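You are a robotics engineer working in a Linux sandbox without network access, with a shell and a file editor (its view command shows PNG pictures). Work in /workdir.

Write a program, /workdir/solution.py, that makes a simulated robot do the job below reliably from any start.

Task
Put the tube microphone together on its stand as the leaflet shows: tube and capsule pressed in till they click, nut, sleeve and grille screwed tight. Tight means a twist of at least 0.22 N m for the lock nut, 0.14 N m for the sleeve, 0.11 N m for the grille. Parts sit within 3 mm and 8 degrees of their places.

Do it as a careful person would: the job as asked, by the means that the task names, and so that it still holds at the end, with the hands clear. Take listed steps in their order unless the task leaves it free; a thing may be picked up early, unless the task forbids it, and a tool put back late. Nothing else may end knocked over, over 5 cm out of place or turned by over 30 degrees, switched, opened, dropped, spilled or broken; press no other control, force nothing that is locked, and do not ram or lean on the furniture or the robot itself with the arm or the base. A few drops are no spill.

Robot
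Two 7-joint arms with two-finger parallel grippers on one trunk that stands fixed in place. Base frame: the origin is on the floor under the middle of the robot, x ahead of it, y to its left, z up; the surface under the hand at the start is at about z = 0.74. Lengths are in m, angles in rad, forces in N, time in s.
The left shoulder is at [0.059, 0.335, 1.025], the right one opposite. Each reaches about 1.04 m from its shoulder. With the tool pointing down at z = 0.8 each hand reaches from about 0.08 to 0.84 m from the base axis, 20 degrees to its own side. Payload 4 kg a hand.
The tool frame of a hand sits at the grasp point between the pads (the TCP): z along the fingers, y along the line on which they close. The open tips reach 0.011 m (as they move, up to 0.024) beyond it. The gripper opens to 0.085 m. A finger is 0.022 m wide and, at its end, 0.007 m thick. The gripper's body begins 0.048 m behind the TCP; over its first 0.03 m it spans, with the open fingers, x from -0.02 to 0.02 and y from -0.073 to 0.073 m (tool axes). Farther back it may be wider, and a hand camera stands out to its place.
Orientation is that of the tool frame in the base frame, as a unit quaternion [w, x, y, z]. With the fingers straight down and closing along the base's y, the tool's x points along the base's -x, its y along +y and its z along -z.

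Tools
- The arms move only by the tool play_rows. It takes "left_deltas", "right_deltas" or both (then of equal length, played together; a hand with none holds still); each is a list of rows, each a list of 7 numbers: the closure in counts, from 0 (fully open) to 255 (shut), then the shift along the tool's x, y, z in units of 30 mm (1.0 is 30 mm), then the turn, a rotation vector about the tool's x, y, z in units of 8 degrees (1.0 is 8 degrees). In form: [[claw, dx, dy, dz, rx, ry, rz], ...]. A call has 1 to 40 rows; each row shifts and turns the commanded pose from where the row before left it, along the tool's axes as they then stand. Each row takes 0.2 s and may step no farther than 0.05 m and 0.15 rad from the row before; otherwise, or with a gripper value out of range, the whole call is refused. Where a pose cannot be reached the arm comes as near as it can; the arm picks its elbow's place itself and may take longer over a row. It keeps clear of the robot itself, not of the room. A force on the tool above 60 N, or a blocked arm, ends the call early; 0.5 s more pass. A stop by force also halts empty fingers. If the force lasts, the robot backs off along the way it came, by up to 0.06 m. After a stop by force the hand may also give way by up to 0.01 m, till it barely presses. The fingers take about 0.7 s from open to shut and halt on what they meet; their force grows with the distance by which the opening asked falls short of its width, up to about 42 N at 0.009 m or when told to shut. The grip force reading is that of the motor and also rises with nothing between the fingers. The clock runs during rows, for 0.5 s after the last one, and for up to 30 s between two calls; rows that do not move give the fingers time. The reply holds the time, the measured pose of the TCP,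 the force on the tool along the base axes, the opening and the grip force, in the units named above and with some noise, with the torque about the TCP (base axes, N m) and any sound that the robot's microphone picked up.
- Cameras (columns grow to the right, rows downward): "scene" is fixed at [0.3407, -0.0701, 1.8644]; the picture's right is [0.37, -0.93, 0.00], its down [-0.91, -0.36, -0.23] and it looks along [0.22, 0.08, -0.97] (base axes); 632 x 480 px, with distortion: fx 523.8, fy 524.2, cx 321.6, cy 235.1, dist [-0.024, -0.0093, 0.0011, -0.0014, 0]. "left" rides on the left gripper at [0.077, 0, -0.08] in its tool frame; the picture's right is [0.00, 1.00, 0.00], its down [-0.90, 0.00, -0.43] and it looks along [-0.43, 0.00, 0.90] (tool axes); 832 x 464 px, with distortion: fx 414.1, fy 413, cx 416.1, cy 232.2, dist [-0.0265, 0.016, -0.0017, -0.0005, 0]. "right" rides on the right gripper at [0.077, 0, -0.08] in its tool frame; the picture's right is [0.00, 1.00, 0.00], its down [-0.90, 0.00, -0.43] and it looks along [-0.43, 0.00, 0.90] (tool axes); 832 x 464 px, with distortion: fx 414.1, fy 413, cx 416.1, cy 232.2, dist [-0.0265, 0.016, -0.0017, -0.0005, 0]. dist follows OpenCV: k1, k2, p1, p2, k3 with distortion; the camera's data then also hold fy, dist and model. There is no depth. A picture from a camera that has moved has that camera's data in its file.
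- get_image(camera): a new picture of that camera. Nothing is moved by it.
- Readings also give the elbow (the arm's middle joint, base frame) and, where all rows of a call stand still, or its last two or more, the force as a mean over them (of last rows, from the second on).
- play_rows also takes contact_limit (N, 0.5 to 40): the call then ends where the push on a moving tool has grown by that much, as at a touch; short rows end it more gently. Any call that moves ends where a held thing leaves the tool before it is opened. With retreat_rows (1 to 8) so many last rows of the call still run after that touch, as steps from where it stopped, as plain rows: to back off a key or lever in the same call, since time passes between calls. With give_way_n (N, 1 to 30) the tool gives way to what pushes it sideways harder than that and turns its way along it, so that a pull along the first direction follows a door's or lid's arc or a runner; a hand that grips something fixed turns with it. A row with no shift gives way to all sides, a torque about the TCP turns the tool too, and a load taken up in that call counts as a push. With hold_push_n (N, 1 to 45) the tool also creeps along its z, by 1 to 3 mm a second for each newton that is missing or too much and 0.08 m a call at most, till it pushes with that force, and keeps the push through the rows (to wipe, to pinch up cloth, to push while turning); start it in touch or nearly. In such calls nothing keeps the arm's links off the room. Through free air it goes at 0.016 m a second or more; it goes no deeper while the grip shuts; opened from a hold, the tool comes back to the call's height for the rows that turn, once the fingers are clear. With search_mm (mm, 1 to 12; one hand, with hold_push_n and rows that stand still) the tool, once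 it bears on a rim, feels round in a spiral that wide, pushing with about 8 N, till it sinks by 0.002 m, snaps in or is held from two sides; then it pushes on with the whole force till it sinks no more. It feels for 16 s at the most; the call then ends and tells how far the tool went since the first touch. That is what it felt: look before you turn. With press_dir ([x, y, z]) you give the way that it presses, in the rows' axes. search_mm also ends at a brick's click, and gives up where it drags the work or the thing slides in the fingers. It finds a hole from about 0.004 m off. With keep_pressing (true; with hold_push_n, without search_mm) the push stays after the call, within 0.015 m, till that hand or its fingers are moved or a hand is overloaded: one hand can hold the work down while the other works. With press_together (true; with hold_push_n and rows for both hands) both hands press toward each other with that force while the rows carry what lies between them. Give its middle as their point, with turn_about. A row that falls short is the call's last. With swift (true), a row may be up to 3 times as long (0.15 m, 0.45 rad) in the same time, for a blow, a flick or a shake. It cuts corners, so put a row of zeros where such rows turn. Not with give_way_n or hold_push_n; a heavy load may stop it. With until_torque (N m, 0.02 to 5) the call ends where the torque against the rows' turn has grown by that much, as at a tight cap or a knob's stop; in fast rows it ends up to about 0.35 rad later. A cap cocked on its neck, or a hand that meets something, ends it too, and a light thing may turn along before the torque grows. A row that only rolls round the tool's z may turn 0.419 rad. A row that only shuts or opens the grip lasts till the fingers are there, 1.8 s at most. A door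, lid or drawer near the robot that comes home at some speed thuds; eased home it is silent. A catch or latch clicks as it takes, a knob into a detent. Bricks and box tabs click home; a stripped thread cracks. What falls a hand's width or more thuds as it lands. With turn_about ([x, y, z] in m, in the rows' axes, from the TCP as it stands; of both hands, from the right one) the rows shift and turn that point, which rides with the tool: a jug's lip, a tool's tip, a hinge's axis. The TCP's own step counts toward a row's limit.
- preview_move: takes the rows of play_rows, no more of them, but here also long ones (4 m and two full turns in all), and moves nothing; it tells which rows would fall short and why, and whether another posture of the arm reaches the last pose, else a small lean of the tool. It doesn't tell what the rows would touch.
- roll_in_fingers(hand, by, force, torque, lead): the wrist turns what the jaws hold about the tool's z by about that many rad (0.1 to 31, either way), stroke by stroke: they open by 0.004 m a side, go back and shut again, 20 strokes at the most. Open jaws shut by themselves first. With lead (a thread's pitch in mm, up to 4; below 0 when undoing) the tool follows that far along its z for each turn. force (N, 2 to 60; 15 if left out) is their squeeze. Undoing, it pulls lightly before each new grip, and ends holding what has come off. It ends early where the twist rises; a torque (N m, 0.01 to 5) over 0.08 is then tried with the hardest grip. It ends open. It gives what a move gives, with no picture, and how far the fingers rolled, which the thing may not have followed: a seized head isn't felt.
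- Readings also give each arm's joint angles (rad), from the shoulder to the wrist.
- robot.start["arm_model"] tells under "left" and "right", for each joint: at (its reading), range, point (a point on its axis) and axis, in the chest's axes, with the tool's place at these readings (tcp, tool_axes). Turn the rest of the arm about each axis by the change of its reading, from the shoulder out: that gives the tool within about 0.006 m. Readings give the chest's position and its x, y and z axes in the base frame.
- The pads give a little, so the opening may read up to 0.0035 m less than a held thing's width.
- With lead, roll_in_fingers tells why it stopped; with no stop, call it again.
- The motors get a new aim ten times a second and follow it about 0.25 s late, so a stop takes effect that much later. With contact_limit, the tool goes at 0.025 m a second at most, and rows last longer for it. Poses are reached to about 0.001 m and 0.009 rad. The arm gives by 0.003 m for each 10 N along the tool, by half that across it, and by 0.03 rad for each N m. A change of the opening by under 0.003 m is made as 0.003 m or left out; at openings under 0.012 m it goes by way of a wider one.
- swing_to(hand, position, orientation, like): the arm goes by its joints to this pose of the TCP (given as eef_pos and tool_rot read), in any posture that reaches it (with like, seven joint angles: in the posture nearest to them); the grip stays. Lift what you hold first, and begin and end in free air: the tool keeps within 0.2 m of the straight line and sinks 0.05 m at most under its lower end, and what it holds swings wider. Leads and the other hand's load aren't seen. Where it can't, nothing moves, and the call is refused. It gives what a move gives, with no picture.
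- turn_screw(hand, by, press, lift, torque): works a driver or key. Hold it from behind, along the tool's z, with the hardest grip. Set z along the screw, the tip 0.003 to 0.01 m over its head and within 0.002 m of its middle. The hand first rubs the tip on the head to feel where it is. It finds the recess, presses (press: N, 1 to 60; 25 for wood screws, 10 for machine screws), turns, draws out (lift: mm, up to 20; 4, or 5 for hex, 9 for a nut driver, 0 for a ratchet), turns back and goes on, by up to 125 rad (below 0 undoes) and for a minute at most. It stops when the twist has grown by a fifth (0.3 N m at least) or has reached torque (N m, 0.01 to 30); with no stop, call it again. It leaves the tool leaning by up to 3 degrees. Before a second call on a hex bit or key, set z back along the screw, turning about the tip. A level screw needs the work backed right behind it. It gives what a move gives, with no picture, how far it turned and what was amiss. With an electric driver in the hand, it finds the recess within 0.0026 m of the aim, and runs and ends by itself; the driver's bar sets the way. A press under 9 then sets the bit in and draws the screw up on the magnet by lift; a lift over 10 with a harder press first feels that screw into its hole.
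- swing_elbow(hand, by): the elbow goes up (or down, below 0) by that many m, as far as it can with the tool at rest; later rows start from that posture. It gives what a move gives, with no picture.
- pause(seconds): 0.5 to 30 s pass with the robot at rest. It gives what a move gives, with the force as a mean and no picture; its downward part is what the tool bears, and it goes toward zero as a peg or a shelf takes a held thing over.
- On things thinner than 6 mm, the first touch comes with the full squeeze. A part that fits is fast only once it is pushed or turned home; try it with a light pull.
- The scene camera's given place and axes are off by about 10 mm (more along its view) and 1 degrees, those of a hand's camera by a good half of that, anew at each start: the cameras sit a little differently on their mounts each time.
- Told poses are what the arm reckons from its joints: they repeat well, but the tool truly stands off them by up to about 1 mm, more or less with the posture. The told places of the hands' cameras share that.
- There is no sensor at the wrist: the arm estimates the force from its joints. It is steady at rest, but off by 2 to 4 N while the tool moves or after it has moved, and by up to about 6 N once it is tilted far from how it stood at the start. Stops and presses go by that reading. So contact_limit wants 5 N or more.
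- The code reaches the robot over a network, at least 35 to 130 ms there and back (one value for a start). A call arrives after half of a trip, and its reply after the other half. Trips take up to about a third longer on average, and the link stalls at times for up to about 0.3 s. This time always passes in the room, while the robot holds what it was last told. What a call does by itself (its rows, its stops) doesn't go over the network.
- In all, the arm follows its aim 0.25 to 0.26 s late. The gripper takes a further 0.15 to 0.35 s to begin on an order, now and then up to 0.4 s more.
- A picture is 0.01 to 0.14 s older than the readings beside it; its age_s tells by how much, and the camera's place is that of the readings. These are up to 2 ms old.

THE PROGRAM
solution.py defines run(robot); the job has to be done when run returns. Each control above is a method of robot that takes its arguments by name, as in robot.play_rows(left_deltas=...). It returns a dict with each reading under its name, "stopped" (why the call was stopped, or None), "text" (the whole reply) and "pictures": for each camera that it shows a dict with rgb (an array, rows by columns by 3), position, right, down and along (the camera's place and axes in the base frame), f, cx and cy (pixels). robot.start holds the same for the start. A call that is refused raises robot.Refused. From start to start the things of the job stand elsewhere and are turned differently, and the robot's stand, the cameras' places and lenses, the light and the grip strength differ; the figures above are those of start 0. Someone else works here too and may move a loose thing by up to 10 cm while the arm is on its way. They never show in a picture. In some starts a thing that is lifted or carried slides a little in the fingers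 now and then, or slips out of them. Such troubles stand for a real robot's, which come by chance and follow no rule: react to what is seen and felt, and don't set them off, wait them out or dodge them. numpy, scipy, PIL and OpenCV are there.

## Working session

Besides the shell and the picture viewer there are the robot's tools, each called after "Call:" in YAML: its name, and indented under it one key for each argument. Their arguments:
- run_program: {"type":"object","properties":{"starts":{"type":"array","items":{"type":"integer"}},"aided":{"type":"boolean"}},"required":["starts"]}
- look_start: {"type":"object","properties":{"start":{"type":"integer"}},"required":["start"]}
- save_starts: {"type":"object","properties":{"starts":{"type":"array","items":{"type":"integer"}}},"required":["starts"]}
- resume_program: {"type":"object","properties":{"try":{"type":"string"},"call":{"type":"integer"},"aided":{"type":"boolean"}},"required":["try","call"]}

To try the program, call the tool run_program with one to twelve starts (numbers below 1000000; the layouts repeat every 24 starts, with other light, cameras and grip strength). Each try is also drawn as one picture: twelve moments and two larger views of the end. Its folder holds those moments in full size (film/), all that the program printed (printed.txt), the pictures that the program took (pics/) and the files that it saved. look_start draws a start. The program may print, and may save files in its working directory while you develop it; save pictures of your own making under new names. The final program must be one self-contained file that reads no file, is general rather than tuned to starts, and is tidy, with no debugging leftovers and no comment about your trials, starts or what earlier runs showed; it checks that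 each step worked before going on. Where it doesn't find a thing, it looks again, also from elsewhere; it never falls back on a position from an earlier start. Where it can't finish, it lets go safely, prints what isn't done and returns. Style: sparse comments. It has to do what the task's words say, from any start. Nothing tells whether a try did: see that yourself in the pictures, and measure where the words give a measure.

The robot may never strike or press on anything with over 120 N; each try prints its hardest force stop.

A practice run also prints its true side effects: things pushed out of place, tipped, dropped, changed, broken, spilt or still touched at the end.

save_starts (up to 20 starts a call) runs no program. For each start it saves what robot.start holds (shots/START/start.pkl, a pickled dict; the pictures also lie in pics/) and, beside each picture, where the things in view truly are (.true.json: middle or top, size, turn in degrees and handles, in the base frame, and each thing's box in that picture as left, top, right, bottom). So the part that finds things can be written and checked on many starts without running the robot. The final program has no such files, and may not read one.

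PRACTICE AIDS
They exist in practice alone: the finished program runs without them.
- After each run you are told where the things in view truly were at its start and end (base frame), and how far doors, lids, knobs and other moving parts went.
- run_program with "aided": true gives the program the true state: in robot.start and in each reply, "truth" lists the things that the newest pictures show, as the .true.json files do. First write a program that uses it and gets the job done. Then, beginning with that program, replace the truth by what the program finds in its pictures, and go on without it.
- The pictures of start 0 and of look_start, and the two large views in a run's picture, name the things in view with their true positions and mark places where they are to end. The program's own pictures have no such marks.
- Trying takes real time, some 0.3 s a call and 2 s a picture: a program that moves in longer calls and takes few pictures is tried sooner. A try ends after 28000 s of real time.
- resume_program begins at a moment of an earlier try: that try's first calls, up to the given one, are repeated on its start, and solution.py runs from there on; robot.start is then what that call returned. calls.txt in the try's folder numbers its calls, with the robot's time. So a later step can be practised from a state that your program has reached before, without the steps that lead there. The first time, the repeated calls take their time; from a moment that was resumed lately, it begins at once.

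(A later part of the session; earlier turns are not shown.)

```bash
cd /workdir; cat src/50_plan.py
```

```text
# ---------------------------------------------------------------- the bench and what the hands can do on it

class Part:
    """How a part is gripped and where it belongs on the base (mm).

    lows: how high over its foot the pads may begin; bite: how far the tips pass its axis;
    sinks: how far it goes into or over the part below; proud: how high it may still stand once it is in.
    """

    def __init__(self, radius, length, lows, bite, x, seat, sinks, proud):
        self.radius, self.length, self.lows, self.bite = radius * MM, length * MM, np.array(lows) * MM, bite * MM
        self.seat, self.sinks, self.proud = frame((x * MM, 0, seat * MM)), sinks * MM, proud * MM
        self.middle, self.squat = Z * self.length / 2, length <= 2 * radius
        self.lying = frame(Z * self.radius) @ spin(Y, -90 * DEG) @ frame(-self.middle)
        self.flipped = frame(Z * self.length) @ spin(X, np.pi)

    def tool(self, lean, low, bite):
        """The tool's pose in the part's frame; at no lean it points down the part's axis."""
        height = low + bite * abs(np.cos(lean)) + 11 * MM * abs(np.sin(lean))
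        return frame(Z * height) @ spin(Y, lean) @ frame(axes=DOWN) @ frame(Z * (bite - fingertip(2 * self.radius)))


PARTS = {
    "ring": Part(14, 10, [2], 8, 0, 26, 8, 4),
    "mount": Part(26.5, 25, [12.5], 8, 0, 36, 20, 3.5),
    "nut": Part(14, 18, [3], 9, POST, 48, 8, 10),
    "body": Part(23, 46, [24], 10, 0, 40, 21, 4),
    "tube": Part(10.5, 57, [22, 14, 28], 9, 0, 79.5, 7, 4),
    "sleeve": Part(23, 86, [38, 50, 22], 16, 0, 78, 57, 5.8),
    "capsule": Part(12, 29, [9.5], 9, 0, 158, 6, 3.7),
    "grille": Part(23, 58, [8, 17], 16, 0, 156, 31, 5.8),
    "filter": Part(6, 212, [80, 66], 12, SOCKET, 17, 22, 19),
}
KEYED = {"mount": (0,), "filter": (0, np.pi)}
BEARERS = {"body": "mount", "tube": "body", "sleeve": "body", "capsule": "sleeve", "grille": "sleeve"}
STAND_OFF, RISE, FILTER_FOOT = 0.08, 0.04, 4 * MM


class Bench:
    """Where the things are: loose ones in the room's frame, fitted ones on the base."""

    def __init__(self):
        self.poses, self.fitted, self.missing = {}, {}, set(SHAPES)

    def shape(self, name):
        if name != "base":
            return SHAPES[name]
        rig = Shape().join(SHAPES["base"], np.eye(4))
        for part, seat in self.fitted.items():
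            rig.join(SHAPES[part], seat)
        return rig

    def pose(self, name):
        return self.poses["base"] @ self.fitted[name] if name in self.fitted else self.poses[name]

    def seat(self, name):
        aside = self.fitted[BEARERS[name]][:3, 3] * (1, 1, 0) if BEARERS.get(name) in self.fitted else 0
        return self.poses["base"] @ shifted(PARTS[name].seat, aside)

    def names(self, without):
        return [name for name in [*self.poses, *self.fitted] if name not in without]

    def hulls(self, *without):
        return sum((SHAPES[name].hull.at(self.pose(name)) for name in self.names(without)), Solids())

    def screens(self, *without):
        without = {*without, *self.missing}
        without |= set(self.fitted) if "base" in without else set()
        return sum((SHAPES[name].solids.at(self.pose(name)) for name in self.names(without)), Solids())

    def free_spots(self, name, near):
        """A few roomy places on the table within easy reach."""
        points = table_points(0.03, TABLE)
        points = points[(np.abs(points[:, :2] - (0.5, 0.07)) < (0.15, 0.4)).all(1)]
        room = self.hulls(name).distance(points + 0.02 * Z) - PARTS[name].length / 2
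        worth, spots = np.minimum(room, 0.08) - 0.06 * norm(points - near), []
        for _ in range(3):
            spots.append(points[worth.argmax()])
            worth[norm(points - spots[-1]) < 0.1] = -1
        return spots


def stands(pose):
    return abs(pose[2, 2]) > 0.95


def level(pose):
    """The same pose turned about its axis so that, if it lies, its x axis points up."""
    if stands(pose):
        return pose
    side = unit(np.cross(pose[:3, 2], Z))
    return frame(pose[:3, 3], np.array([np.cross(side, pose[:3, 2]), side, pose[:3, 2]]).T)


def backed(tools, by):
    return tools @ frame(-Z * by)


def raised(tools, by):
    return frame(Z * by) @ tools


def spins(angles):
    return np.array([spin(Z, angle) for angle in angles])


def clearance(paths, width, solids, floor=TABLE):
    """For each path of tool poses, the least gap of the gripper to the solids; negative if it meets the floor."""
    balls = gripper_balls(width)
    points = spread_over(paths, balls)
    gap, live = np.full(len(paths), -1.0), (points[..., 2] - balls[:, 3]).min((1, 2)) > floor
    if live.any():
        margins = np.where(np.arange(len(balls)) < 24, 0, 2 * MM)
        gap[live] = (solids.distance(points[live]) - balls[:, 3] - margins).min((1, 2))
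    return gap


def crowding(gap):
    return np.where(gap > 0.5 * MM, 3 * np.maximum(1 - gap / (10 * MM), 0) ** 2, np.inf)


class Grasp:
    """A way to hold a part: the tool's pose in its frame, the width between the pads and how it is liked."""

    def __init__(self, tool, width, cost, key):
        self.tool, self.width, self.cost, self.key = tool, width, cost, key


class Move:
    """A tool pose with the opening and the posture in which to go for it."""

    def __init__(self, cost, tool, opening, posture):
        self.cost, self.tool, self.opening, self.posture = cost, tool, opening, posture


class Plan:
    def __init__(self, cost=np.inf, hand=None, grasp=None, pick=None, place=None):
        self.cost, self.hand, self.grasp, self.pick, self.place = cost, hand, grasp, pick, place


def cheapest(options):
    return min(options, key=lambda option: option.cost, default=Plan())


def side_grasps(name, pose):
    """Grasps on the round wall of a part as it rests."""
    part, grasps = PARTS[name], []
    flipped = stands(pose) and pose[2, 2] < 0
    if flipped:
        leans = (45, 60)
    elif stands(pose):
        leans = (75, 85, 60) if name == "filter" else (0, 10, 20, 35, 50, 70)
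    else:
        leans = (45, 60, 30, 90, 120, 135) if name in ("ring", "nut", "body") else (75, 90, 60, 45, 105, 120, 135)
    for lean, k, shallow in itertools.product({*leans, *(-a for a in leans)}, range(len(part.lows)), (0, 1)):
        sin, cos = abs(np.sin(lean * DEG)), abs(np.cos(lean * DEG))
        bite = 5.5 * MM if shallow else part.bite
        if (flipped or not stands(pose)) and not (name == "filter" and shallow):
            bite = min(bite, (part.radius - 2 * MM - 11 * MM * cos) / sin)
        if bite > 3 * MM and not (shallow and bite < 5 * MM):
            tool = part.tool(lean * DEG, part.lows[k], bite)
            cost = 0.8 * abs(abs(lean) - leans[0]) * DEG + 0.4 * k + 0.8 * shallow
            if lean < -40:  # the camera would hang below the hand, and see little of the seat
                cost += 2 if name == "filter" else 0.7
            grasps.append(Grasp(part.flipped @ tool if flipped else tool, 2 * part.radius, cost, (lean, k)))
    return sorted(grasps, key=lambda grasp: grasp.cost)


def end_grasps(name, pose):
    """Grasps on both ends of a lying part, for one that lies too close beside something."""
    part = PARTS[name]
    if stands(pose) or part.length > OPEN - 0.015:
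        return []
    across = frame(part.middle) @ spin(Y, 90 * DEG)
    return [Grasp(across @ frame((0, aside * MM, 0), DOWN) @ spin(Z, side * 90 * DEG) @ frame(Z * (bite - fingertip(part.length))),
                  part.length, 1.5 + abs(aside) / 8 + k, ("ends", side))
            for k, bite in enumerate((min(part.radius - 3 * MM, 9 * MM), 4 * MM))
            for aside, side in itertools.product((0, 3.5, -3.5, 7, -7), (1, -1))]


def rated(hand, paths, cost, solids):
    """Adds the arm's cost to that of the paths; also gives the postures to start them in."""
    postures, live = np.zeros((len(paths), 7)), np.isfinite(cost)
    cost = cost.copy()
    if live.any():
        arm, postures[live] = hand.rate(paths[live], solids)
        cost[live] += arm
    return cost, postures


def rate_reaches(tools, local, name, width, others, gaps):
    """Rates tool poses as places to shut or open the fingers on a part, coming or going along the tool's z."""
    sweeps, own = (np.stack([backed(poses, by) for by in (0, 0.012, 0.03, 0.055, STAND_OFF)], 1) for poses in (tools, local))
    shut = crowding(clearance(np.stack([raised(tools, by) for by in (0, 0.025, 0.05)], 1), width, others) + 2 * MM)
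    live = np.isfinite(shut)
    openings = np.minimum(width + np.array(gaps) * MM, OPEN)
    costs = np.full((len(gaps), len(tools)), np.inf)
    for k, opening in enumerate(openings if live.any() else ()):
        gap = np.minimum(clearance(sweeps[live], opening, others),
                         clearance(own[live], opening, SHAPES[name].hull, -np.inf) + 3 * MM)
        costs[k, live] = crowding(gap) + 0.5 * (1 - gaps[k] / max(gaps)) ** 2
    return np.maximum(costs.min(0), shut), openings[costs.argmin(0)]


def rate_picks(hand, bench, name, grasp, turns):
    """A Move for each turn about the part's axis from which it may be picked up."""
    pose, others = level(bench.poses[name]), bench.hulls(name) + ROOM
    local = spins(turns) @ grasp.tool
    tools = pose @ local
    cost, openings = rate_reaches(tools, local, name, grasp.width, others, (24, 14, 8))
    cost += 0 if stands(pose) else 2.5 * np.abs(dot(tools[:, :3, 2], pose[:3, 1]))
    paths = np.stack([backed(tools, STAND_OFF), backed(tools, STAND_OFF / 2), tools, raised(tools, 0.05)], 1)
    cost, postures = rated(hand, paths, cost, others)
    return [Move(*row) for row in zip(cost, tools, openings, postures)]


def rate_places(hand, bench, name, grasp, targets, turns, rise):
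    """A Move for each target and each turn about the part's axis with which it may be lowered there."""
    others = bench.hulls(name) + ROOM
    local = np.tile(spins(turns) @ grasp.tool, (len(targets), 1, 1))
    tools = np.repeat(targets, len(turns), 0) @ local
    cost, openings = rate_reaches(tools, local, name, grasp.width, others, (14, 8))
    paths = np.stack([raised(tools, rise), raised(tools, rise / 2), tools, backed(tools, 0.05)], 1)
    live = np.isfinite(cost)
    cost[live] += crowding(clearance(paths[live, :2], grasp.width, others) + 4 * MM)
    cost, postures = rated(hand, paths, cost, others)
    return [Move(*row) for row in zip(cost, tools, openings, postures)]


ROUND = np.arange(24) * 15 * DEG


def plan_transfer(hands, bench, name, dislike):
    """The best way to bring a part from where it rests to its seat."""
    best, turns = Plan(), np.arange(144) * 2.5 * DEG if name == "filter" else ROUND
    for grasp, hand in itertools.product(side_grasps(name, bench.poses[name]), hands):
        cost = grasp.cost + dislike[hand.side, grasp.key]
        if cost + 0.7 > best.cost:
            continue
        picks = rate_picks(hand, bench, name, grasp, turns)
        if cost + cheapest(picks).cost >= best.cost:
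            continue
        places = rate_places(hand, bench, name, grasp, [bench.seat(name)], turns, PARTS[name].sinks + RISE)
        if name in KEYED:
            pairs = [(pick, places[(k + round(angle / turns[1])) % len(turns)])
                     for k, pick in enumerate(picks) for angle in KEYED[name]]
        else:
            pairs = [(cheapest(picks), cheapest(places))]
        best = cheapest([best] + [Plan(cost + a.cost + b.cost, hand, grasp, a, b) for a, b in pairs])
    return best


def rate_lays(hand, bench, name, grasp, near):
    """The best Move that stands or lays a held part on a free spot of the table, or the filter in its holder."""
    part, moves = PARTS[name], []
    if name == "filter" and "holder" in bench.poses:
        moves += rate_places(hand, bench, name, grasp, [raised(bench.poses["holder"], FILTER_FOOT)], KEYED[name], 0.05)
    for rest, usual, possible in ((np.eye(4), part.squat, part.radius > 0.013), (part.lying, not part.squat, name != "mount")):
        targets = [frame(spot) @ turned @ rest for spot in bench.free_spots(name, near) for turned in spins(ROUND[::3])]
        for move in rate_places(hand, bench, name, grasp, np.array(targets), (0, np.pi), 0.05) if possible else ():
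            move.cost += not usual
            moves.append(move)
    return cheapest(moves)


def plan_shift(hands, bench, name, dislike):
    """The best way to take a part out of an awkward place and put it down where it is easy to grip."""
    pose, best = bench.poses[name], Plan()
    turns = ROUND if stands(pose) else np.r_[-6:7, 18:31] * 7.5 * DEG
    grasps = [] if stands(pose) and name == "filter" else side_grasps(name, pose) + end_grasps(name, pose)
    plans = [Plan(0.3 * grasp.cost + dislike[hand.side, grasp.key], hand, grasp,
                  cheapest(rate_picks(hand, bench, name, grasp, turns))) for grasp in grasps for hand in hands]
    for plan in sorted(plans, key=lambda plan: plan.cost + plan.pick.cost):
        if plan.cost + plan.pick.cost + 0.5 >= best.cost:
            break
        plan.cost += plan.pick.cost + rate_lays(plan.hand, bench, name, plan.grasp, pose[:3, 3]).cost
        best = cheapest([best, plan])
    return best


def plan_push(hands, bench, name):
    """How to push on the top of a seated part with the shut fingers."""
    top, others, plans = raised(bench.seat(name), PARTS[name].length), bench.hulls(name) + ROOM, []
    for lean, hand in itertools.product((0, 12, -12, 25, -25), hands):
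        local = spins(ROUND) @ spin(Y, lean * DEG) @ backed(frame(axes=DOWN), fingertip(0))
        paths = np.stack([raised(top @ local, by) for by in (0.05, 0.025, 0)], 1)
        cost, postures = rated(hand, paths, crowding(clearance(paths, 0, others)), others)
        k = cost.argmin()
        plans.append(Plan(cost[k] + 0.04 * abs(lean), hand, None, Move(cost[k], paths[k, -1], 0, postures[k])))
    return cheapest(plans)


def plan_strokes(hands, bench, name, low, bite):
    """How to turn a part on its seat clockwise: the plan's pick is where a stroke begins, its place how far it goes."""
    part, others, step = PARTS[name], bench.hulls(name) + ROOM, 10 * DEG
    best = Plan()
    for lean, hand in itertools.product((0, 8, -8, 16, -16, 25, -25, 35, -35, 50, -50), hands):
        if 0.8 + 0.03 * abs(lean) > best.cost:
            break
        local = spins(-np.arange(36) * step) @ part.tool(lean * DEG, low, bite)
        tools = bench.seat(name) @ local
        crowd, _ = rate_reaches(tools, local, name, 2 * part.radius, others, (12,))
        q = hand.chain.inverse(np.stack([tools, raised(tools, 0.01), backed(tools, 0.05)], 1))
        cost = hand.chain.strain(q).max(1) + crowd[:, None]
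        q, backed_off, live = q[:, 0], q[:, 2], np.isfinite(cost)
        cost[live] += np.where(hand.arm_gap(hand.chain.forward(q[live])[1], others) > 0.03, 0, np.inf)
        smooth = np.nan_to_num(np.abs(np.roll(q, -1, 0) - q), nan=9).max(2) < 0.45
        worst = cost
        for count in range(1, 29 if lean == 0 else 15):
            worst = np.maximum(np.where(np.roll(smooth, 1 - count, 0), worst, np.inf), np.roll(cost, -count, 0))
            k, branch = np.unravel_index(worst.argmin(), worst.shape)
            total = worst[k, branch] + 3 / (count * step) + 0.03 * abs(lean)
            if total < best.cost:
                start = Move(total, tools[k], 2 * part.radius + 0.012, backed_off[k, branch])
                best = Plan(total, hand, Grasp(local[k], 2 * part.radius, 0, lean), start, count * step)
    return best


def rate_looks(hand, bench, point, distance, tilts, without):
    """Moves that point the hand's camera at a point."""
    tools = []
    for tilt, way in [(t * DEG, w) for t in tilts for w in (ROUND[::2] if t else [0])]:
        tipped = turn(np.array([np.cos(way), np.sin(way), 0]) * tilt)
        tools += [frame(point, tipped @ turn(Z * roll) @ DOWN) @ frame(-Z * distance) @ inv(CAMERA) for roll in ROUND[::2]]
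    tools, solids = np.array(tools), bench.hulls() + ROOM
    cost = crowding(clearance(tools[:, None], OPEN, solids, TABLE + 0.055) / 3 - 5 * MM)
    screens = bench.screens(*without)
    around = point + 0.015 * np.array([X, Y, -X, -Y, Z])
    cost += [2 * screens.hide(around, (tool @ CAMERA)[:3, 3]).mean() if np.isfinite(c) else 0 for tool, c in zip(tools, cost)]
    cost, postures = rated(hand, tools[:, None], cost, solids)
    return [Move(c, tool, OPEN, q) for c, tool, q in zip(cost, tools, postures) if np.isfinite(c)]
```

```bash
cd /workdir; cat src/55_scout.py dev/wrap.py dev/full.py dev/sum.sh dev/lg.py
```

```text
# ---------------------------------------------------------------- getting about and keeping track of things

LOOKS = {"base": (BLACK, 0.06), "holder": (WOOD, 0.035), "filter": (BLACK, 0.035), "leaflet": (PALE, 0.06),
         "sleeve": (TEAL, 0.023), "ring": (RED, 0.012), "mount": (BLACK, 0.03), "body": (BRASS, 0.018),
         "grille": (GREY, 0.022), "capsule": (BRASS, 0.012), "tube": (GREY, 0.012), "nut": (PALE, 0.012)}
STATIONS = {"left": [(0.42, 0.42), (0.64, 0.42), (0.62, 0.14)], "right": [(0.40, 0.08), (0.42, -0.22), (0.64, -0.2)]}
SURVEY_TURNS = (0, 80 * DEG, -80 * DEG)
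FAR_EDGE = Solids.one(frame((1.2, 0, TABLE)), (0.255, 1, 0.2))
UNEXPLORED = Solids.one(frame((0.7, 0.1, 0.85)), (0.4, 0.7, 0.11))


def rests(name, upset):
    """Poses in which a thing may rest on the table, each with whether its turn counts."""
    if name not in PARTS:
        return [(np.eye(4), True)]
    part = PARTS[name]
    upright, flipped, lying = (np.eye(4), name in KEYED), (part.flipped, name in KEYED), (part.lying, True)
    usual = [upright if part.squat else lying]
    unusual = {"ring": [], "filter": [], "tube": [], "mount": [flipped], "capsule": [flipped], "grille": [upright]}
    return usual + unusual.get(name, [flipped, lying if part.squat else upright]) if upset else usual


class Scout:
    """Moves the arms about the bench and finds out where the things are."""

    def __init__(self, robot):
        self.bench, self.parked, self.unexplored = Bench(), set(), UNEXPLORED
        self.hands = [Hand(robot, side) for side in HANDS]
        self.hands[0].other, self.hands[1].other = self.hands[::-1]

    def obstacles(self, hand):
        return self.bench.hulls() + self.unexplored + ROOM + hand.other.solids() + hand.other.camera_solid()

    def park(self, hand):
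        if hand.side not in self.parked:
            place = (0.27, 0.52 if hand.side == "left" else -0.52, 1.1)
            tools = np.array([frame(place, turn(Z * angle) @ DOWN) for angle in ROUND[::3]])
            cost, postures = hand.rate(tools[:, None], ROOM)
            hand.travel(tools[cost.argmin()], postures[cost.argmin()], self.obstacles(hand))
            self.parked.add(hand.side)

    def go(self, hand, tool, posture):
        self.park(hand.other)
        self.parked.discard(hand.side)
        hand.travel(tool, posture, self.obstacles(hand))

    def nearest_hand(self, point):
        """The handiest one to look at a point with; the filter would cover half of a picture."""
        return min(self.hands, key=lambda hand: norm(hand.chain.shoulder - point)
                   + 0.25 * (hand.side in self.parked) + (hand.cargo == "filter"))

    # ------------------------------------------------------------ taking pictures

    def glance(self, hand, doubt=False):
        """A picture; it also tells how the part in the fingers sits now."""
        view = hand.picture()
        if hand.cargo:
            hand.held = self.fit_held(hand, view, doubt)
            view.blockers += SHAPES[hand.cargo].solids.at(view.tool @ hand.held)
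        return view

    def fit_held(self, hand, view, doubt):
        """The held part's pose in the tool frame. It may have slid and turned between the pads, far if it was pushed."""
        name, screens, tool = hand.cargo, self.bench.screens(), view.tool
        shape = SHAPES[name].squeezed(hand.gripped[1, :3], hand.width / hand.grasp.width if name == "ring" else 1)
        spread = np.array([6e-4, 3e-4, 6e-4, 0.002, 0.002, 0.002]) * shape.contrast
        unmoved, support = refine(shape, tool @ hand.gripped, [view], spread, tool, screens)
        pitches = grid(21 if doubt else 6, 1.5 if name == "filter" else 3, [[DEG]])
        rolls = grid(5 * (name in KEYED), 2.5, [[DEG]])
        poses = [tool @ spin(Y, pitch) @ hand.gripped @ spin(Z, roll) for pitch in pitches for roll in rolls]
        spread[3:] += 0.02 * (Y + abs(hand.gripped[:3, 2]) * (name in KEYED))
        fits = []
        for pose, _ in peaks(shape, poses, [view], grid(6 * MM, 0.6 * MM, tool[:3, [0, 2]].T), screens, most=300, count=5):
            pose, better = refine(shape, pose, [view], spread, tool, screens)
            off, askew = apart(inv(tool) @ pose @ inv(hand.gripped), np.eye(4))
            fits.append((better / (1 + (off / 0.03 + askew) / (1 + 2 * doubt)), inv(tool) @ pose))
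        better, slid = max(fits, key=lambda fit: fit[0])
        if better < 1.1 * support + 0.015:
            return inv(tool) @ unmoved
        hand.gripped = slid
        return slid

    def views_of(self, hand, point, distance, tilts, without=(), line=np.zeros(3)):
        """A view of a point for each of the tilts, from as different sides as may be, and best along a line."""
        moves, views = rate_looks(hand, self.bench, point, distance, (0, 15, 30, 45), without), []
        for tilt in tilts if moves else ():
            def cost(move):
                along = (move.tool @ CAMERA)[:3, 2]
                alike = [2 * dot(along, view.pose[:3, 2]) - 1.5 * apart(move.tool, view.tool)[1] for view in views]
                tilted = np.arccos(-along[2] * 0.9999)
                return move.cost + 4 * abs(tilted - tilt * DEG) + max(alike, default=0) - 4 * abs(dot(along, line))
            move = min(moves, key=cost)
            self.go(hand, move.tool, move.posture)
            views.append(self.glance(hand))
        return views

    def survey(self, hand, yaw):
        views = []
        for x, y in STATIONS[hand.side]:
            tool = frame((x, y, TABLE + 0.3), turn(Z * yaw) @ DOWN)
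            cost, postures = hand.rate(tool[None, None], self.bench.hulls() + ROOM)
            if np.isfinite(cost[0]):
                self.go(hand, tool, postures[0])
                views.append(self.glance(hand))
        return views

    # ------------------------------------------------------------ finding things

    def explore(self):
        """Finds the base, learns from it how the cameras sit, and finds everything else."""
        views = {hand: [] for hand in self.hands}
        for yaw in SURVEY_TURNS:
            for hand in self.hands:
                views[hand] += self.survey(hand, yaw)
            if "base" in self.bench.missing:
                self.first_sight(views)
            if "base" not in self.bench.missing:
                self.review(sum(views.values(), []), yaw != 0)
            if not self.bench.missing:
                break
        if "base" in self.bench.missing:
            raise Trouble("the stand base was not found")
        self.unexplored = Solids()
        for hand in self.hands[::-1]:
            self.calibrate(hand)

    def first_sight(self, views):
        for hand, own in views.items():
            hand.table = np.median([view.table_colour() for view in own], 0)
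            for view in own:
                view.table = hand.table
        colour, patch = LOOKS["base"]
        for place in blobs(colour, patch, 0.012, sum(views.values(), []), Solids(), 3):
            fits = {hand: calibrate(own, frame((*place[:2], TABLE))) for hand, own in views.items()}
            _, base, support, _ = max(fits.values(), key=lambda fit: fit[2])
            if support > 0.2:
                self.bench.poses["base"] = base
                self.bench.missing.discard("base")
                for hand, own in views.items():
                    hand.mount = fits[hand][0]
                    for view in own:
                        view.mount = hand.mount
                return

    def calibrate(self, hand):
        for _ in range(3):
            middle = apply(self.bench.poses["base"], (DISC * MM, 0, 0.02))
            views = self.views_of(hand, middle, 0.23, (15, 15, 40), ("base",))
            if not views:
                return
            mount, base, support, latest = calibrate(views, self.bench.poses["base"])
            if support > 0.2 and latest > 0.4 * support:
                hand.mount, self.bench.poses["base"] = mount, base
                return
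            self.find("base", middle)

    def review(self, views, upset=True):
        """Notes which things the views show to be gone, and looks in them for all that are missing."""
        bench = self.bench
        bench.missing |= {name for name, pose in bench.poses.items()
                          if name != "base" and absent(SHAPES[name], pose, views, bench.screens(name))}
        for name in LOOKS:
            if name in bench.missing:
                sighting = self.hunt(name, views, upset)
                if sighting.credible:
                    bench.poses[name] = sighting.pose
                    bench.missing.discard(name)

    def hunt(self, name, views, upset):
        shape, screens = self.bench.shape(name), self.bench.screens(name)
        if name == "filter" and "holder" in self.bench.poses:
            sighting = settle(shape, raised(self.bench.poses["holder"], FILTER_FOOT), views, screens, 0, 2 * MM, 0.01)
            if sighting.credible:
                return sighting
        hulls = self.bench.hulls(name, *self.bench.missing, *self.bench.fitted) + FAR_EDGE if name in PARTS else Solids()
        return hunt(shape, rests(name, upset), views, screens, hulls, *LOOKS[name])

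    def find(self, name, near):
        """Looks for a thing that is not where it was: first about there, then everywhere."""
        self.bench.missing.add(name)
        near = np.r_[near[:2], TABLE]
        self.review(self.views_of(self.nearest_hand(near), near, 0.36, (15, 15)) or self.survey(self.hands[0], 0))
        for yaw in SURVEY_TURNS:
            if name in self.bench.missing:
                self.review(sum((self.survey(hand, yaw) for hand in self.hands), []))
        if name in self.bench.missing:
            raise Trouble(f"the {name} was not found")
        if name == "base":
            self.orient_base()
        elif name in PARTS and name != "filter":
            self.study(name)

    def study(self, name):
        """Finds from close by how a part has come to rest."""
        poses = self.bench.poses
        middle = apply(poses[name], PARTS[name].middle)
        views = self.views_of(self.nearest_hand(middle), middle, 0.2, (30, 45), (name,), poses[name][:3, 2] * (1, 1, 0))
        if views and (sighting := self.hunt(name, views, True)).credible:
            poses[name] = nut_way_round(sighting.pose, views) if name == "nut" else sighting.pose

    def orient_base(self):
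        """Finds from close by how the base is turned, which hardly shows from afar."""
        bench = self.bench
        shape, screens, pose = bench.shape("base"), bench.screens("base"), bench.poses["base"]
        middle = apply(pose, X * DISC * MM)
        views = self.views_of(self.nearest_hand(middle), raised(pose, 0.04)[:3, 3], 0.26, (30, 30), ("base", *bench.fitted))
        if views:
            pose = seek(SHAPES["base"], [pose], views, grid(0.02, 0.002), screens, 3)[0]
            turns = turned_about(pose, apply(pose, X * DISC * MM), np.arange(120) * 3 * DEG)
            pose = seek(shape, turns, views, grid(0.004, 0.002), screens, 2, 600)[0]
            bench.poses["base"] = refine(shape, pose, views, (3e-3, 3e-3, 3e-4, 1e-4, 1e-4, 0.05), None, screens, (5, 4, 3, 2, 2, 1.5))[0]

    def spot(self, name, view, reach, anywhere=False):
        """Fits a loose thing about where it is thought to be; tells whether it is there."""
        shape, pose, screens = self.bench.shape(name), self.bench.poses[name], self.bench.screens(name)
        if name == "filter" and self.in_holder():
            self.spot("holder", view, reach)
            self.bench.poses[name] = pose = raised(self.bench.poses["holder"], FILTER_FOOT)
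            return settle(shape, pose, [view], screens, 0, 2 * MM, 0.01).credible
        perched = name in PARTS and apply(pose, shape.edges[:, :3])[:, 2].min() > TABLE + 0.009
        swing = 7 * DEG if name not in PARTS or name in KEYED or not stands(pose) else 0
        sightings = [settle(shape, pose, [view], screens, swing, reach, *(0.04, 0.002) * int(perched))]
        if anywhere:
            middle = apply(sightings[0].pose, PARTS[name].middle)
            if not stands(pose) and name not in ("tube", "nut"):
                sightings.append(settle(shape, turned_about(sightings[0].pose, middle, [np.pi])[0], [view], screens, swing, reach))
            other = self.hunt(name, [view], False)
            if other.credible and not perched and norm(apply(other.pose, PARTS[name].middle) - middle) > reach + 5 * MM:
                sightings.append(Sighting(other.pose, 0.85 * other.support, other.colour))
        sighting = best_of(sightings)
        if sighting.credible:
            self.bench.poses[name] = sighting.pose
        return sighting.credible

    def in_holder(self):
        poses = self.bench.poses
        return "holder" in poses and stands(poses["filter"]) and apart(poses["holder"], poses["filter"])[0] < 0.012

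    def sight_base(self, views, name):
        """Fits the base, and the part on which another is to sit; tells whether the newest view shows the base there."""
        bench = self.bench
        shape, screens, known = bench.shape("base"), bench.screens("base"), bench.poses["base"]
        spread = (1e-3, 1e-3, 3e-4, 1e-4, 1e-4, 0.006 if name in ("mount", "nut", "filter") else 1e-4)
        pose, support = refine(shape, known, views, spread, None, screens, (4, 3, 2, 2, 1.5, 1.5))
        if len(views) == 1:
            nudged = seek(shape, [known], views, grid(6 * MM, MM), screens, 2)[0]
            nudged, better = refine(shape, nudged, views, spread, None, screens, (3, 2, 2, 1.5, 1.5))
            pose = nudged if better > 1.2 * support + 0.02 else pose
        if refine(shape, pose, views[-1:], np.zeros(6), None, screens, (2,))[1] < (0.11 if len(views) == 1 else 0.07):
            return len(views[-1].outline(shape, known, screens)[0]) < 40
        bench.poses["base"], below = pose, BEARERS.get(name)
        if below:
            spread = (3e-4, 3e-4, 1e-5, 1e-5, 1e-5, 0.005)
            bench.fitted[below] = inv(pose) @ refine(SHAPES[below], bench.pose(below), views, spread, None, bench.screens(below))[0]
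        return True

    def sight_seated(self, name, views, askew):
        """Fits a part on or over its seat."""
        part, shape, screens = PARTS[name], SHAPES[name], self.bench.screens(name)
        seat = self.bench.seat(name)
        poses = yaws(seat, seat[:3, 3], 42 * DEG * (name in KEYED), 3 * DEG)
        shifts = np.arange(-3 * MM, min(part.sinks, 0.03) + 6 * MM, 0.7 * MM)[:, None] * Z
        if askew:
            poses += [seat @ spin(np.array([np.cos(way), np.sin(way), 0]), tip * DEG) for way in ROUND[::3] for tip in (8, 16)]
            shifts = (shifts[::2, None] + grid(6 * MM, 1.5 * MM)).reshape(-1, 3)
        pose = seek(shape, poses, views, shifts, screens, most=300)[0]
        spread = (1e-3, 1e-3, 3e-3, 0.03, 0.03, 0.03) if askew else (4e-4, 4e-4, 3e-3, 0.005, 0.005, 0.02)
        pose, support = refine(shape, pose, views, spread, None, screens)
        return Sighting(pose, support, colour_match(shape, pose, views, screens)[0])

# ================= dev harness
import pickle, base64, time as _time, os
np.set_printoptions(suppress=True, linewidth=200, precision=4)
class Spy:
    def __init__(self, robot, n=0):
        self._r = robot; self.start = robot.start; self.Refused = robot.Refused; self.n = n; self.f = open('log.txt', 'w'); self.loud = False
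    def __getattr__(self, name):
        def call(**k):
            short = {a: (f'{len(b)} rows claw {b[-1][0]:.0f} sum {np.sum(b,0)[1:].round(2)}' if a.endswith('deltas') else np.round(b, 3).tolist() if isinstance(b, list) else b) for a, b in k.items() if a != 'like'}
            try: r = getattr(self._r, name)(**k)
            except self.Refused as e:
                self.f.write(f'REFUSED {name} {short} {e}\n'); self.f.flush(); raise
            self.n += 1
            h = k.get('hand') or ('left' if 'left_deltas' in k else 'right' if 'right_deltas' in k else None)
            line = f'#{self.n} {name} ' + ' '.join(f'{b}' if a.endswith('deltas') or a in ('hand', 'camera') else f'{a}={b}' for a, b in short.items() if name != 'swing_to' or a == 'hand')
            if 'time' in r: line += f' t={r["time"]}'
            if h: line += f' pos={r[h+"_eef_pos"]} F={r[h+"_wrist_force"]} T={r[h+"_wrist_torque"]} w={r[h+"_gripper_width"]} g={r[h+"_gripper_force"]}'
            extra = [l for l in r['text'].split('\n') if l and not l.startswith(('left_', 'right_', 'time:', 'chest')) and 'joints allow' not in l] if name != 'get_image' else []
            other = {a: b for a, b in r.items() if not a.startswith(('left_', 'right_', 'chest')) and a not in ('time', 'text', 'pictures', 'taken', 'truth', 'stopped') and 'joints allow' not in a and b}
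            line += f' | {extra} {list(other)}' if extra or other else ''
            self.f.write(line + '\n'); self.f.flush()
            if self.loud: print(line)
            return r
        return call
def say(*a):
    print(*a); SPY.f.write('  ' + ' '.join(map(str, a)) + '\n'); SPY.f.flush()
def show(p): return f'{(p[:3,3]/MM).round(1)} z={p[:3,2].round(3)} hx={heading(p[:3,0])/DEG:.1f}'
def overlay(tag, views, items, others=Solids(), size=480):
    ims = []
    for v in views:
        im = (255*(np.clip(v.rgb, 0, 255)/255.)**0.6).astype(np.uint8)
        U = [v.outline(s, p, others)[1] for s, p in items]; allu = np.vstack(U)
        if len(allu) == 0: allu = np.array([[0, 0], v.size])
        c = (allu.min(0)+allu.max(0))/2; r = (allu.max(0)-allu.min(0)).max()/2*1.1+12; zoom = size/2/r; o = c-r
        im = cv2.warpAffine(im, np.array([[zoom, 0, -o[0]*zoom], [0, zoom, -o[1]*zoom]]), (size, size), flags=cv2.INTER_CUBIC)
        for u in U:
            for a in u: cv2.circle(im, tuple(int(t) for t in np.round((a-o)*zoom*16)), 10, (0, 255, 0), -1, cv2.LINE_AA, 4)
        cv2.putText(im, f'{SPY.n} {tag}', (4, 16), 0, 0.55, (255, 255, 0), 1, cv2.LINE_AA)
        ims.append(im)
    overlay.k += 1
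    cv2.imwrite(f'ov_{SPY.n:03d}_{overlay.k:03d}_{tag}.jpg', ims[-1][..., ::-1])
overlay.k = 0
def note(*a): SPY.f.write('  ' + ' '.join(map(str, a)) + '\n'); SPY.f.flush()
def patch(cls, name):
    def deco(f):
        old = getattr(cls, name); setattr(cls, name, lambda self, *a, **k: f(old, self, *a, **k))
    return deco
def sg(s): return f'sup {s.support:.2f} col {s.colour:.2f}' + ('' if s.credible else ' NO')
LAST = []
_best_of = best_of
def best_of(s): b = _best_of(s); LAST[:] = [b, list(s)]; return b
_refine = refine
SUP = []
def refine(*a, **k): r = _refine(*a, **k); SUP.append(r[1]); del SUP[:-5]; return r
_calibrate = calibrate
def calibrate(views, base):
    r = _calibrate(views, base); note('calibrate', (r[0][:3, 3] / MM).round(1), (turn_of(r[0][:3, :3]) / DEG).round(2), show(r[1]), np.round(r[2:], 2)); return r
@patch(Job, 'hunt')
def _(old, self, name, views, upset):
    s = old(self, name, views, upset); note('hunt', name, s.pose is not None and show(s.pose), sg(s)); return s
@patch(Job, 'spot')
def _(old, self, name, view, *a, **k):
    p = self.bench.poses[name]; ok = old(self, name, view, *a, **k); s = LAST[0]
    if name == 'filter' and self.in_holder(): note('spot filter in holder', ok, round(SUP[-1], 2)); overlay('spot_filter', [view], [(SHAPES[name], self.bench.poses[name])], self.bench.screens(name)); return ok
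    note('spot', name, show(s.pose), 'moved', ((s.pose[:3, 3] - p[:3, 3]) / MM).round(1), round(apart(s.pose, p)[1] / DEG, 1), sg(s), [round(float(x.support), 2) for x in LAST[1]])
    overlay('spot_' + name, [view], [(self.bench.shape(name), s.pose)], self.bench.screens(name)); return ok
@patch(Job, 'fit_held')
def _(old, self, hand, view, doubt):
    h = old(self, hand, view, doubt); d = inv(hand.held) @ h
    note('held', hand.cargo, 'slid', ((h[:3, 3] - hand.held[:3, 3]) / MM).round(1), 'turned', (turn_of(h[:3, :3] @ hand.held[:3, :3].T) / DEG).round(1), 'sup', np.round(SUP[-2:], 2))
    overlay('held_' + hand.cargo, [view], [(SHAPES[hand.cargo], view.tool @ h)], self.bench.screens()); return h
@patch(Job, 'sight_base')
def _(old, self, views, name):
    B = self.bench; p = B.poses['base']; b = BEARERS.get(name); ok = old(self, views, name); q = B.poses['base']
    note('base', 'moved', ((q[:3, 3] - p[:3, 3]) / MM).round(1), round(wrapped(heading(q[:3, 0]) - heading(p[:3, 0])) / DEG, 2), 'sup', np.round(SUP[-3 if b and ok else -2:], 2), (B.fitted[b][:3, 3] / MM).round(1) if b else '', '' if ok else 'GONE')
    overlay('base', views[-1:], [(B.shape('base'), q)], B.screens('base')); return ok
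@patch(Job, 'sight_seated')
def _(old, self, name, views, askew):
    s = old(self, name, views, askew); note('seated', name, show(inv(self.bench.seat(name)) @ s.pose), sg(s), len(views), askew)
    overlay('seated_' + name, views[-1:], [(SHAPES[name], s.pose)], self.bench.screens(name)); return s
@patch(Job, 'choose')
def _(old, self, name, e):
    t = _time.time(); p = old(self, name, e); note('plan', name, round(p.cost, 1), p.hand.side, p.grasp.key, 'direct' if p.place else 'SHIFT', f'open {p.pick.opening / MM:.0f} {_time.time() - t:.0f}s'); return p
@patch(Job, 'lower')
def _(old, self, hand, tool, *a):
    r = old(self, hand, tool, *a); note('lowered', hand.cargo, round(r / MM, 1)); return r
@patch(Job, 'stroke')
def _(old, self, plan, *a):
    r = old(self, plan, *a); note('stroke', plan.grasp.key, np.round(a[1:], 2), '->', round(r[0], 2), round(r[1], 2)); return r
@patch(Job, 'recover')
def _(old, self):
    e = sys.exc_info()[1]; note('RECOVER', e)
    if e is not None:
        k = len(self.done); TROUBLES[k] += 1
        if TROUBLES[k] > MAXT or _time.time() - T0 > 3300: raise Abort()
    return old(self)
class Abort(BaseException): pass
TROUBLES = collections.Counter(); MAXT = 3
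@patch(Job, 'assemble')
def _(old, self):
    try: return old(self)
    except Exception:
        import traceback; say(traceback.format_exc()[-1500:]); raise
@patch(Job, 'work_on')
def _(old, self, name):
    checkpoint(self, name); note('==', name, f'real {_time.time() - T0:.0f}s'); return old(self, name)
@patch(Job, 'place')
def _(old, self, hand): return old(self, hand)
import sys; T0 = _time.time()
def checkpoint(job, tag, **more):
    job.hands[0].call('pause', seconds=0.5)
    keep = lambda d: {k: v for k, v in d.items() if k not in ('robot', 'other', 'reading', 'hands', 'bench', 'chain', 'grasp', 'unexplored', 'explore', 'work_on')}
    pickle.dump(dict(job=keep(vars(job)), bench=vars(job.bench), hands=[keep(vars(h)) for h in job.hands], chains=[vars(h.chain) for h in job.hands], n=SPY.n, more=more), open(f'state_{SPY.n:03d}_{tag}.pkl', 'wb'))
def restore(robot):
    global SPY
    s = pickle.loads(base64.b64decode(STATE)); SPY = Spy(robot, s['n'])
    job = Job.__new__(Job); vars(job).update(s['job']); job.bench = Bench(); job.unexplored = Solids(); vars(job.bench).update(s['bench']); job.hands = []
    for d, c in zip(s['hands'], s['chains']):
        h = Hand.__new__(Hand); vars(h).update(d); h.robot = SPY; h.reading = robot.start; h.grasp = None; 'aim' in d or h.lose_aim(); h.chain = Chain.__new__(Chain); vars(h.chain).update(c); job.hands.append(h)
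    job.hands[0].other, job.hands[1].other = job.hands[::-1]
    job.more = s['more']; vars(job).setdefault('wound', 0); vars(job).setdefault('reseated', set())
    return job
def begin(robot):
    global SPY
    if STATE: return restore(robot)
    SPY = Spy(robot); return Job(SPY)
def truth(job, *names, cam='scene'):
    r = SPY.get_image(camera=cam)
    say('TRUTH', *[f"{t['name']} {t['centre']} yaw {t['yaw']} tilt {t['tilt']} ft {t.get('foot_top_z')};" for t in (r.get('truth') or {} if isinstance(r.get('truth'), list) else (r.get('truth') or {}).get('things', [])) if any(n in t['name'] for n in names)])
def inbase(job, hand): return show(inv(job.bench.poses['base']) @ hand.pose @ hand.held)
_twr = tube_way_round
def tube_way_round(p, v):
    q = _twr(p, v); note('tube way', 'kept' if dot(q[:3, 2], p[:3, 2]) > 0 else 'FLIPPED', show(q)); return q
_run, _Job = run, Job
def run(robot):
    global Job
    job = begin(robot)
    if STATE:
        job.explore = lambda: None; work = job.work_on; done = list(job.done); job.done = []
        job.work_on = lambda name: name in done or work(name)
    Job = lambda robot: job
    try: _run(SPY)
    except Abort: say('ABORTED')
    print(f'calls {SPY.n} real {_time.time() - T0:.0f}s')
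#!/bin/bash
for d in /workdir/runs/$1*; do echo "#### $d"; grep -E "^  (==|RECOVER|stroke|seated|lowered|plan|tube way|hunt base|ABORT|Trace)" $d/log.txt | python3 -c "
import sys,re
out=[];st=[]
for l in sys.stdin:
    l=l.strip()
    if l.startswith('stroke'):
        m=re.match(r'stroke (\S+) \[\s*(\S+)\s+(\S+)\s+(\S+)\s+(\S+)\s*\] -> (\S+) (\S+)',l)
        st.append((m[1],('f' if float(m[3])>0.1 else 's'+m[4].rstrip('.')+':')+m[6]+('!' if m[7] in('1','True') else '')));continue
    if st: print('   strokes lean',st[0][0],' '.join(s[1] for s in st)); st=[]
    l=re.sub(r'z=\[[^]]*\] ','',l); l=re.sub(r' +',' ',l)
    print(('' if l.startswith('==') else '   ')+l[:170])
"; done
import sys,re,glob
# lg.py RUN [from-regex] [n] [all]
d=glob.glob(f'/workdir/runs/{sys.argv[1]}')[0]; L=open(d+'/log.txt').read().split('\n')
pat=sys.argv[2] if len(sys.argv)>2 else '.'; n=int(sys.argv[3]) if len(sys.argv)>3 else 60; full=len(sys.argv)>4
i=next(k for k,l in enumerate(L) if re.search(pat,l)); out=[]; last=''
for l in L[i:]:
    if l.startswith('#'):
        last=l.split()[0]; ev=re.findall(r"heard: \w+|stopped[^;']*",l)
        if 'get_image' in l or (not full and not ev): continue
        l=re.sub(r" press_dir=\[.*?\]| T=\[.*?\]| \| .*|play_rows |contact_|_n| sum| t=[\d.]+","",l) if full!=2 else l
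        l=re.sub(r'\s+',' ',l).replace('-0. ','0 ').replace('0. ','0 ').replace(', ',',')
        l+=' '+' '.join(re.sub(r'stopped( in row)? ?(\d*) ?\(\w+ hand\): the',r'STOP\2',e)[:32] for e in ev)
    else: l=re.sub(r'\s+',' ',l).replace('[ ','[').replace('z=[0. 0. 1.] ','').replace('-0. ','0 ').replace('0. ','0 '); l=(last+l if 'RECOVER' in l or '==' in l else l)
    out.append(l[:170])
    if len(out)>=n: break
print('\n'.join(out))
```

```bash
cd /workdir; cat dev/x_body.py; cat runs/028_start256/printed.txt | cut -c1-260 | head -40; cat dev/sub.py; cat dev/build.py
```

```text
def run(robot):
    job = begin(robot); h = job.hands[0]; h.asked = 0.034; h.lose_aim()
    home = h.pose.copy()
    def go(off):
        h.move(raised(h.pose, home[2, 3] + 0.023 - h.pose[2, 3]))
        h.move(shifted(home, np.r_[off, 23] * MM), within=0.5 * MM)
        at = (h.pose[:2, 3] - home[:2, 3]) / MM
        h.slide(shifted(home, np.r_[off, -4] * MM), step=0.0015, contact_limit=6)
        return at
    for off in [(0, 0), (1, 0), (-1, 0), (0, 1), (0, -1), (2, 0), (-2, 0), (0, 2), (0, -2), (3, 0), (0, -3)]:
        at = go(off); z = (h.pose[2, 3] - home[2, 3]) / MM
        line = f'{off} at {at.round(1)} z {z:.1f}'
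        if z > 8:
            r = h.play([np.zeros(6)] * 3, hold_push_n=9, press_dir=(-h.pose[2, :3]).tolist(), search_mm=3)
            line += f' search -> {((h.pose[:3, 3] - home[:3, 3]) / MM).round(1)} ' + ' '.join(l for l in r['text'].split('\n') if not l.startswith(('left_', 'right_', 'time', 'chest')))[:260]
        say(line)
(0, 0) at [-0.3  0.3] z 0.0
(1, 0) at [ 0.9 -0.2] z 19.9 search -> [-0.4 -0.5  0. ] left joints allow a turn about the tool's z of: [6.283, -1.571] the left tool went since the first touch: [-0.0019, -0.0001, -0.02] stopped in row 3 (left hand): it sank and bears again, or is held from t
(-1, 0) at [-0.9 -0.3] z 19.9 search -> [0.7 0.  0.1] left joints allow a turn about the tool's z of: [6.283, -1.571] the left tool went since the first touch: [0.0018, -0.0002, -0.02] stopped in row 3 (left hand): it sank and bears again, or is held from two 
(0, 1) at [0.4 1.7] z 20.0 search -> [-0.7 -0.3 -0.1] left joints allow a turn about the tool's z of: [6.283, -1.571] the left tool went since the first touch: [-0.0015, -0.0012, -0.0199] stopped in row 3 (left hand): it sank and bears again, or is held from t
(0, -1) at [ 0.1 -0.7] z 0.2
(2, 0) at [2.1 0.1] z 20.1 search -> [-0.7 -0.6 -0.1] left joints allow a turn about the tool's z of: [6.283, -1.571] the left tool went since the first touch: [-0.0025, -0.0006, -0.02] stopped in row 3 (left hand): it sank and bears again, or is held from two
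(-2, 0) at [-1.8  0.1] z 20.0 search -> [0.8 0.7 0. ] left joints allow a turn about the tool's z of: [6.283, -1.571] the left tool went since the first touch: [0.0022, 0.0004, -0.02] stopped in row 3 (left hand): it sank and bears again, or is held from two s
(0, 2) at [0.3 2.5] z 19.7 search -> [ 0.  -0.2  0.3] left joints allow a turn about the tool's z of: [6.283, -1.571] the left tool went since the first touch: [0.0004, -0.0022, -0.0195] stopped in row 3 (left hand): it sank and bears again, or is held from tw
(0, -2) at [ 0.3 -1.9] z 20.0 search -> [-1.3  0.1 -0.2] left joints allow a turn about the tool's z of: [6.283, -1.571] the left tool went since the first touch: [-0.0014, 0.002, -0.02] stopped in row 3 (left hand): it sank and bears again, or is held from tw
(3, 0) at [3.1 0.2] z 20.0 search -> [-0.9 -1.   0.6] left joints allow a turn about the tool's z of: [6.283, -1.571] the left tool went since the first touch: [-0.0045, -0.001, -0.0192] stopped in row 3 (left hand): it sank and bears again, or is held from tw
(0, -3) at [ 0.1 -2.7] z 19.8 search -> [ 0.6  0.5 -0.2] left joints allow a turn about the tool's z of: [6.283, -1.571] the left tool went since the first touch: [0.0004, 0.0034, -0.0199] stopped in row 3 (left hand): it sank and bears again, or is held from 
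def sub(f,a,b):
    f='/workdir/'+f; s=open(f).read(); assert s.count(a)==1,(f,a,s.count(a)); open(f,'w').write(s.replace(a,b))
def between(f,a,b,new):
    f='/workdir/'+f; s=open(f).read(); assert s.count(a)==1,(f,a,s.count(a)); i=s.index(a); j=s.index(b,i+1) if b else len(s); open(f,'w').write(s[:i]+new+s[j:])
import sys,glob,base64
src=''.join(open(f).read() for f in sorted(glob.glob('/workdir/src/*.py')))
if len(sys.argv)>1:
    st=[a for a in sys.argv[1:] if a.endswith('.pkl')]
    src+=f'\nSTATE={base64.b64encode(open(st[0],"rb").read()) if st else None!r}\n'+open('/workdir/dev/wrap.py').read()
    for a in sys.argv[1:]:
        if a.endswith('.py'): src+='\n'+open(a).read()
compile(src,'solution.py','exec')
open('/workdir/solution.py','w').write(src)
```

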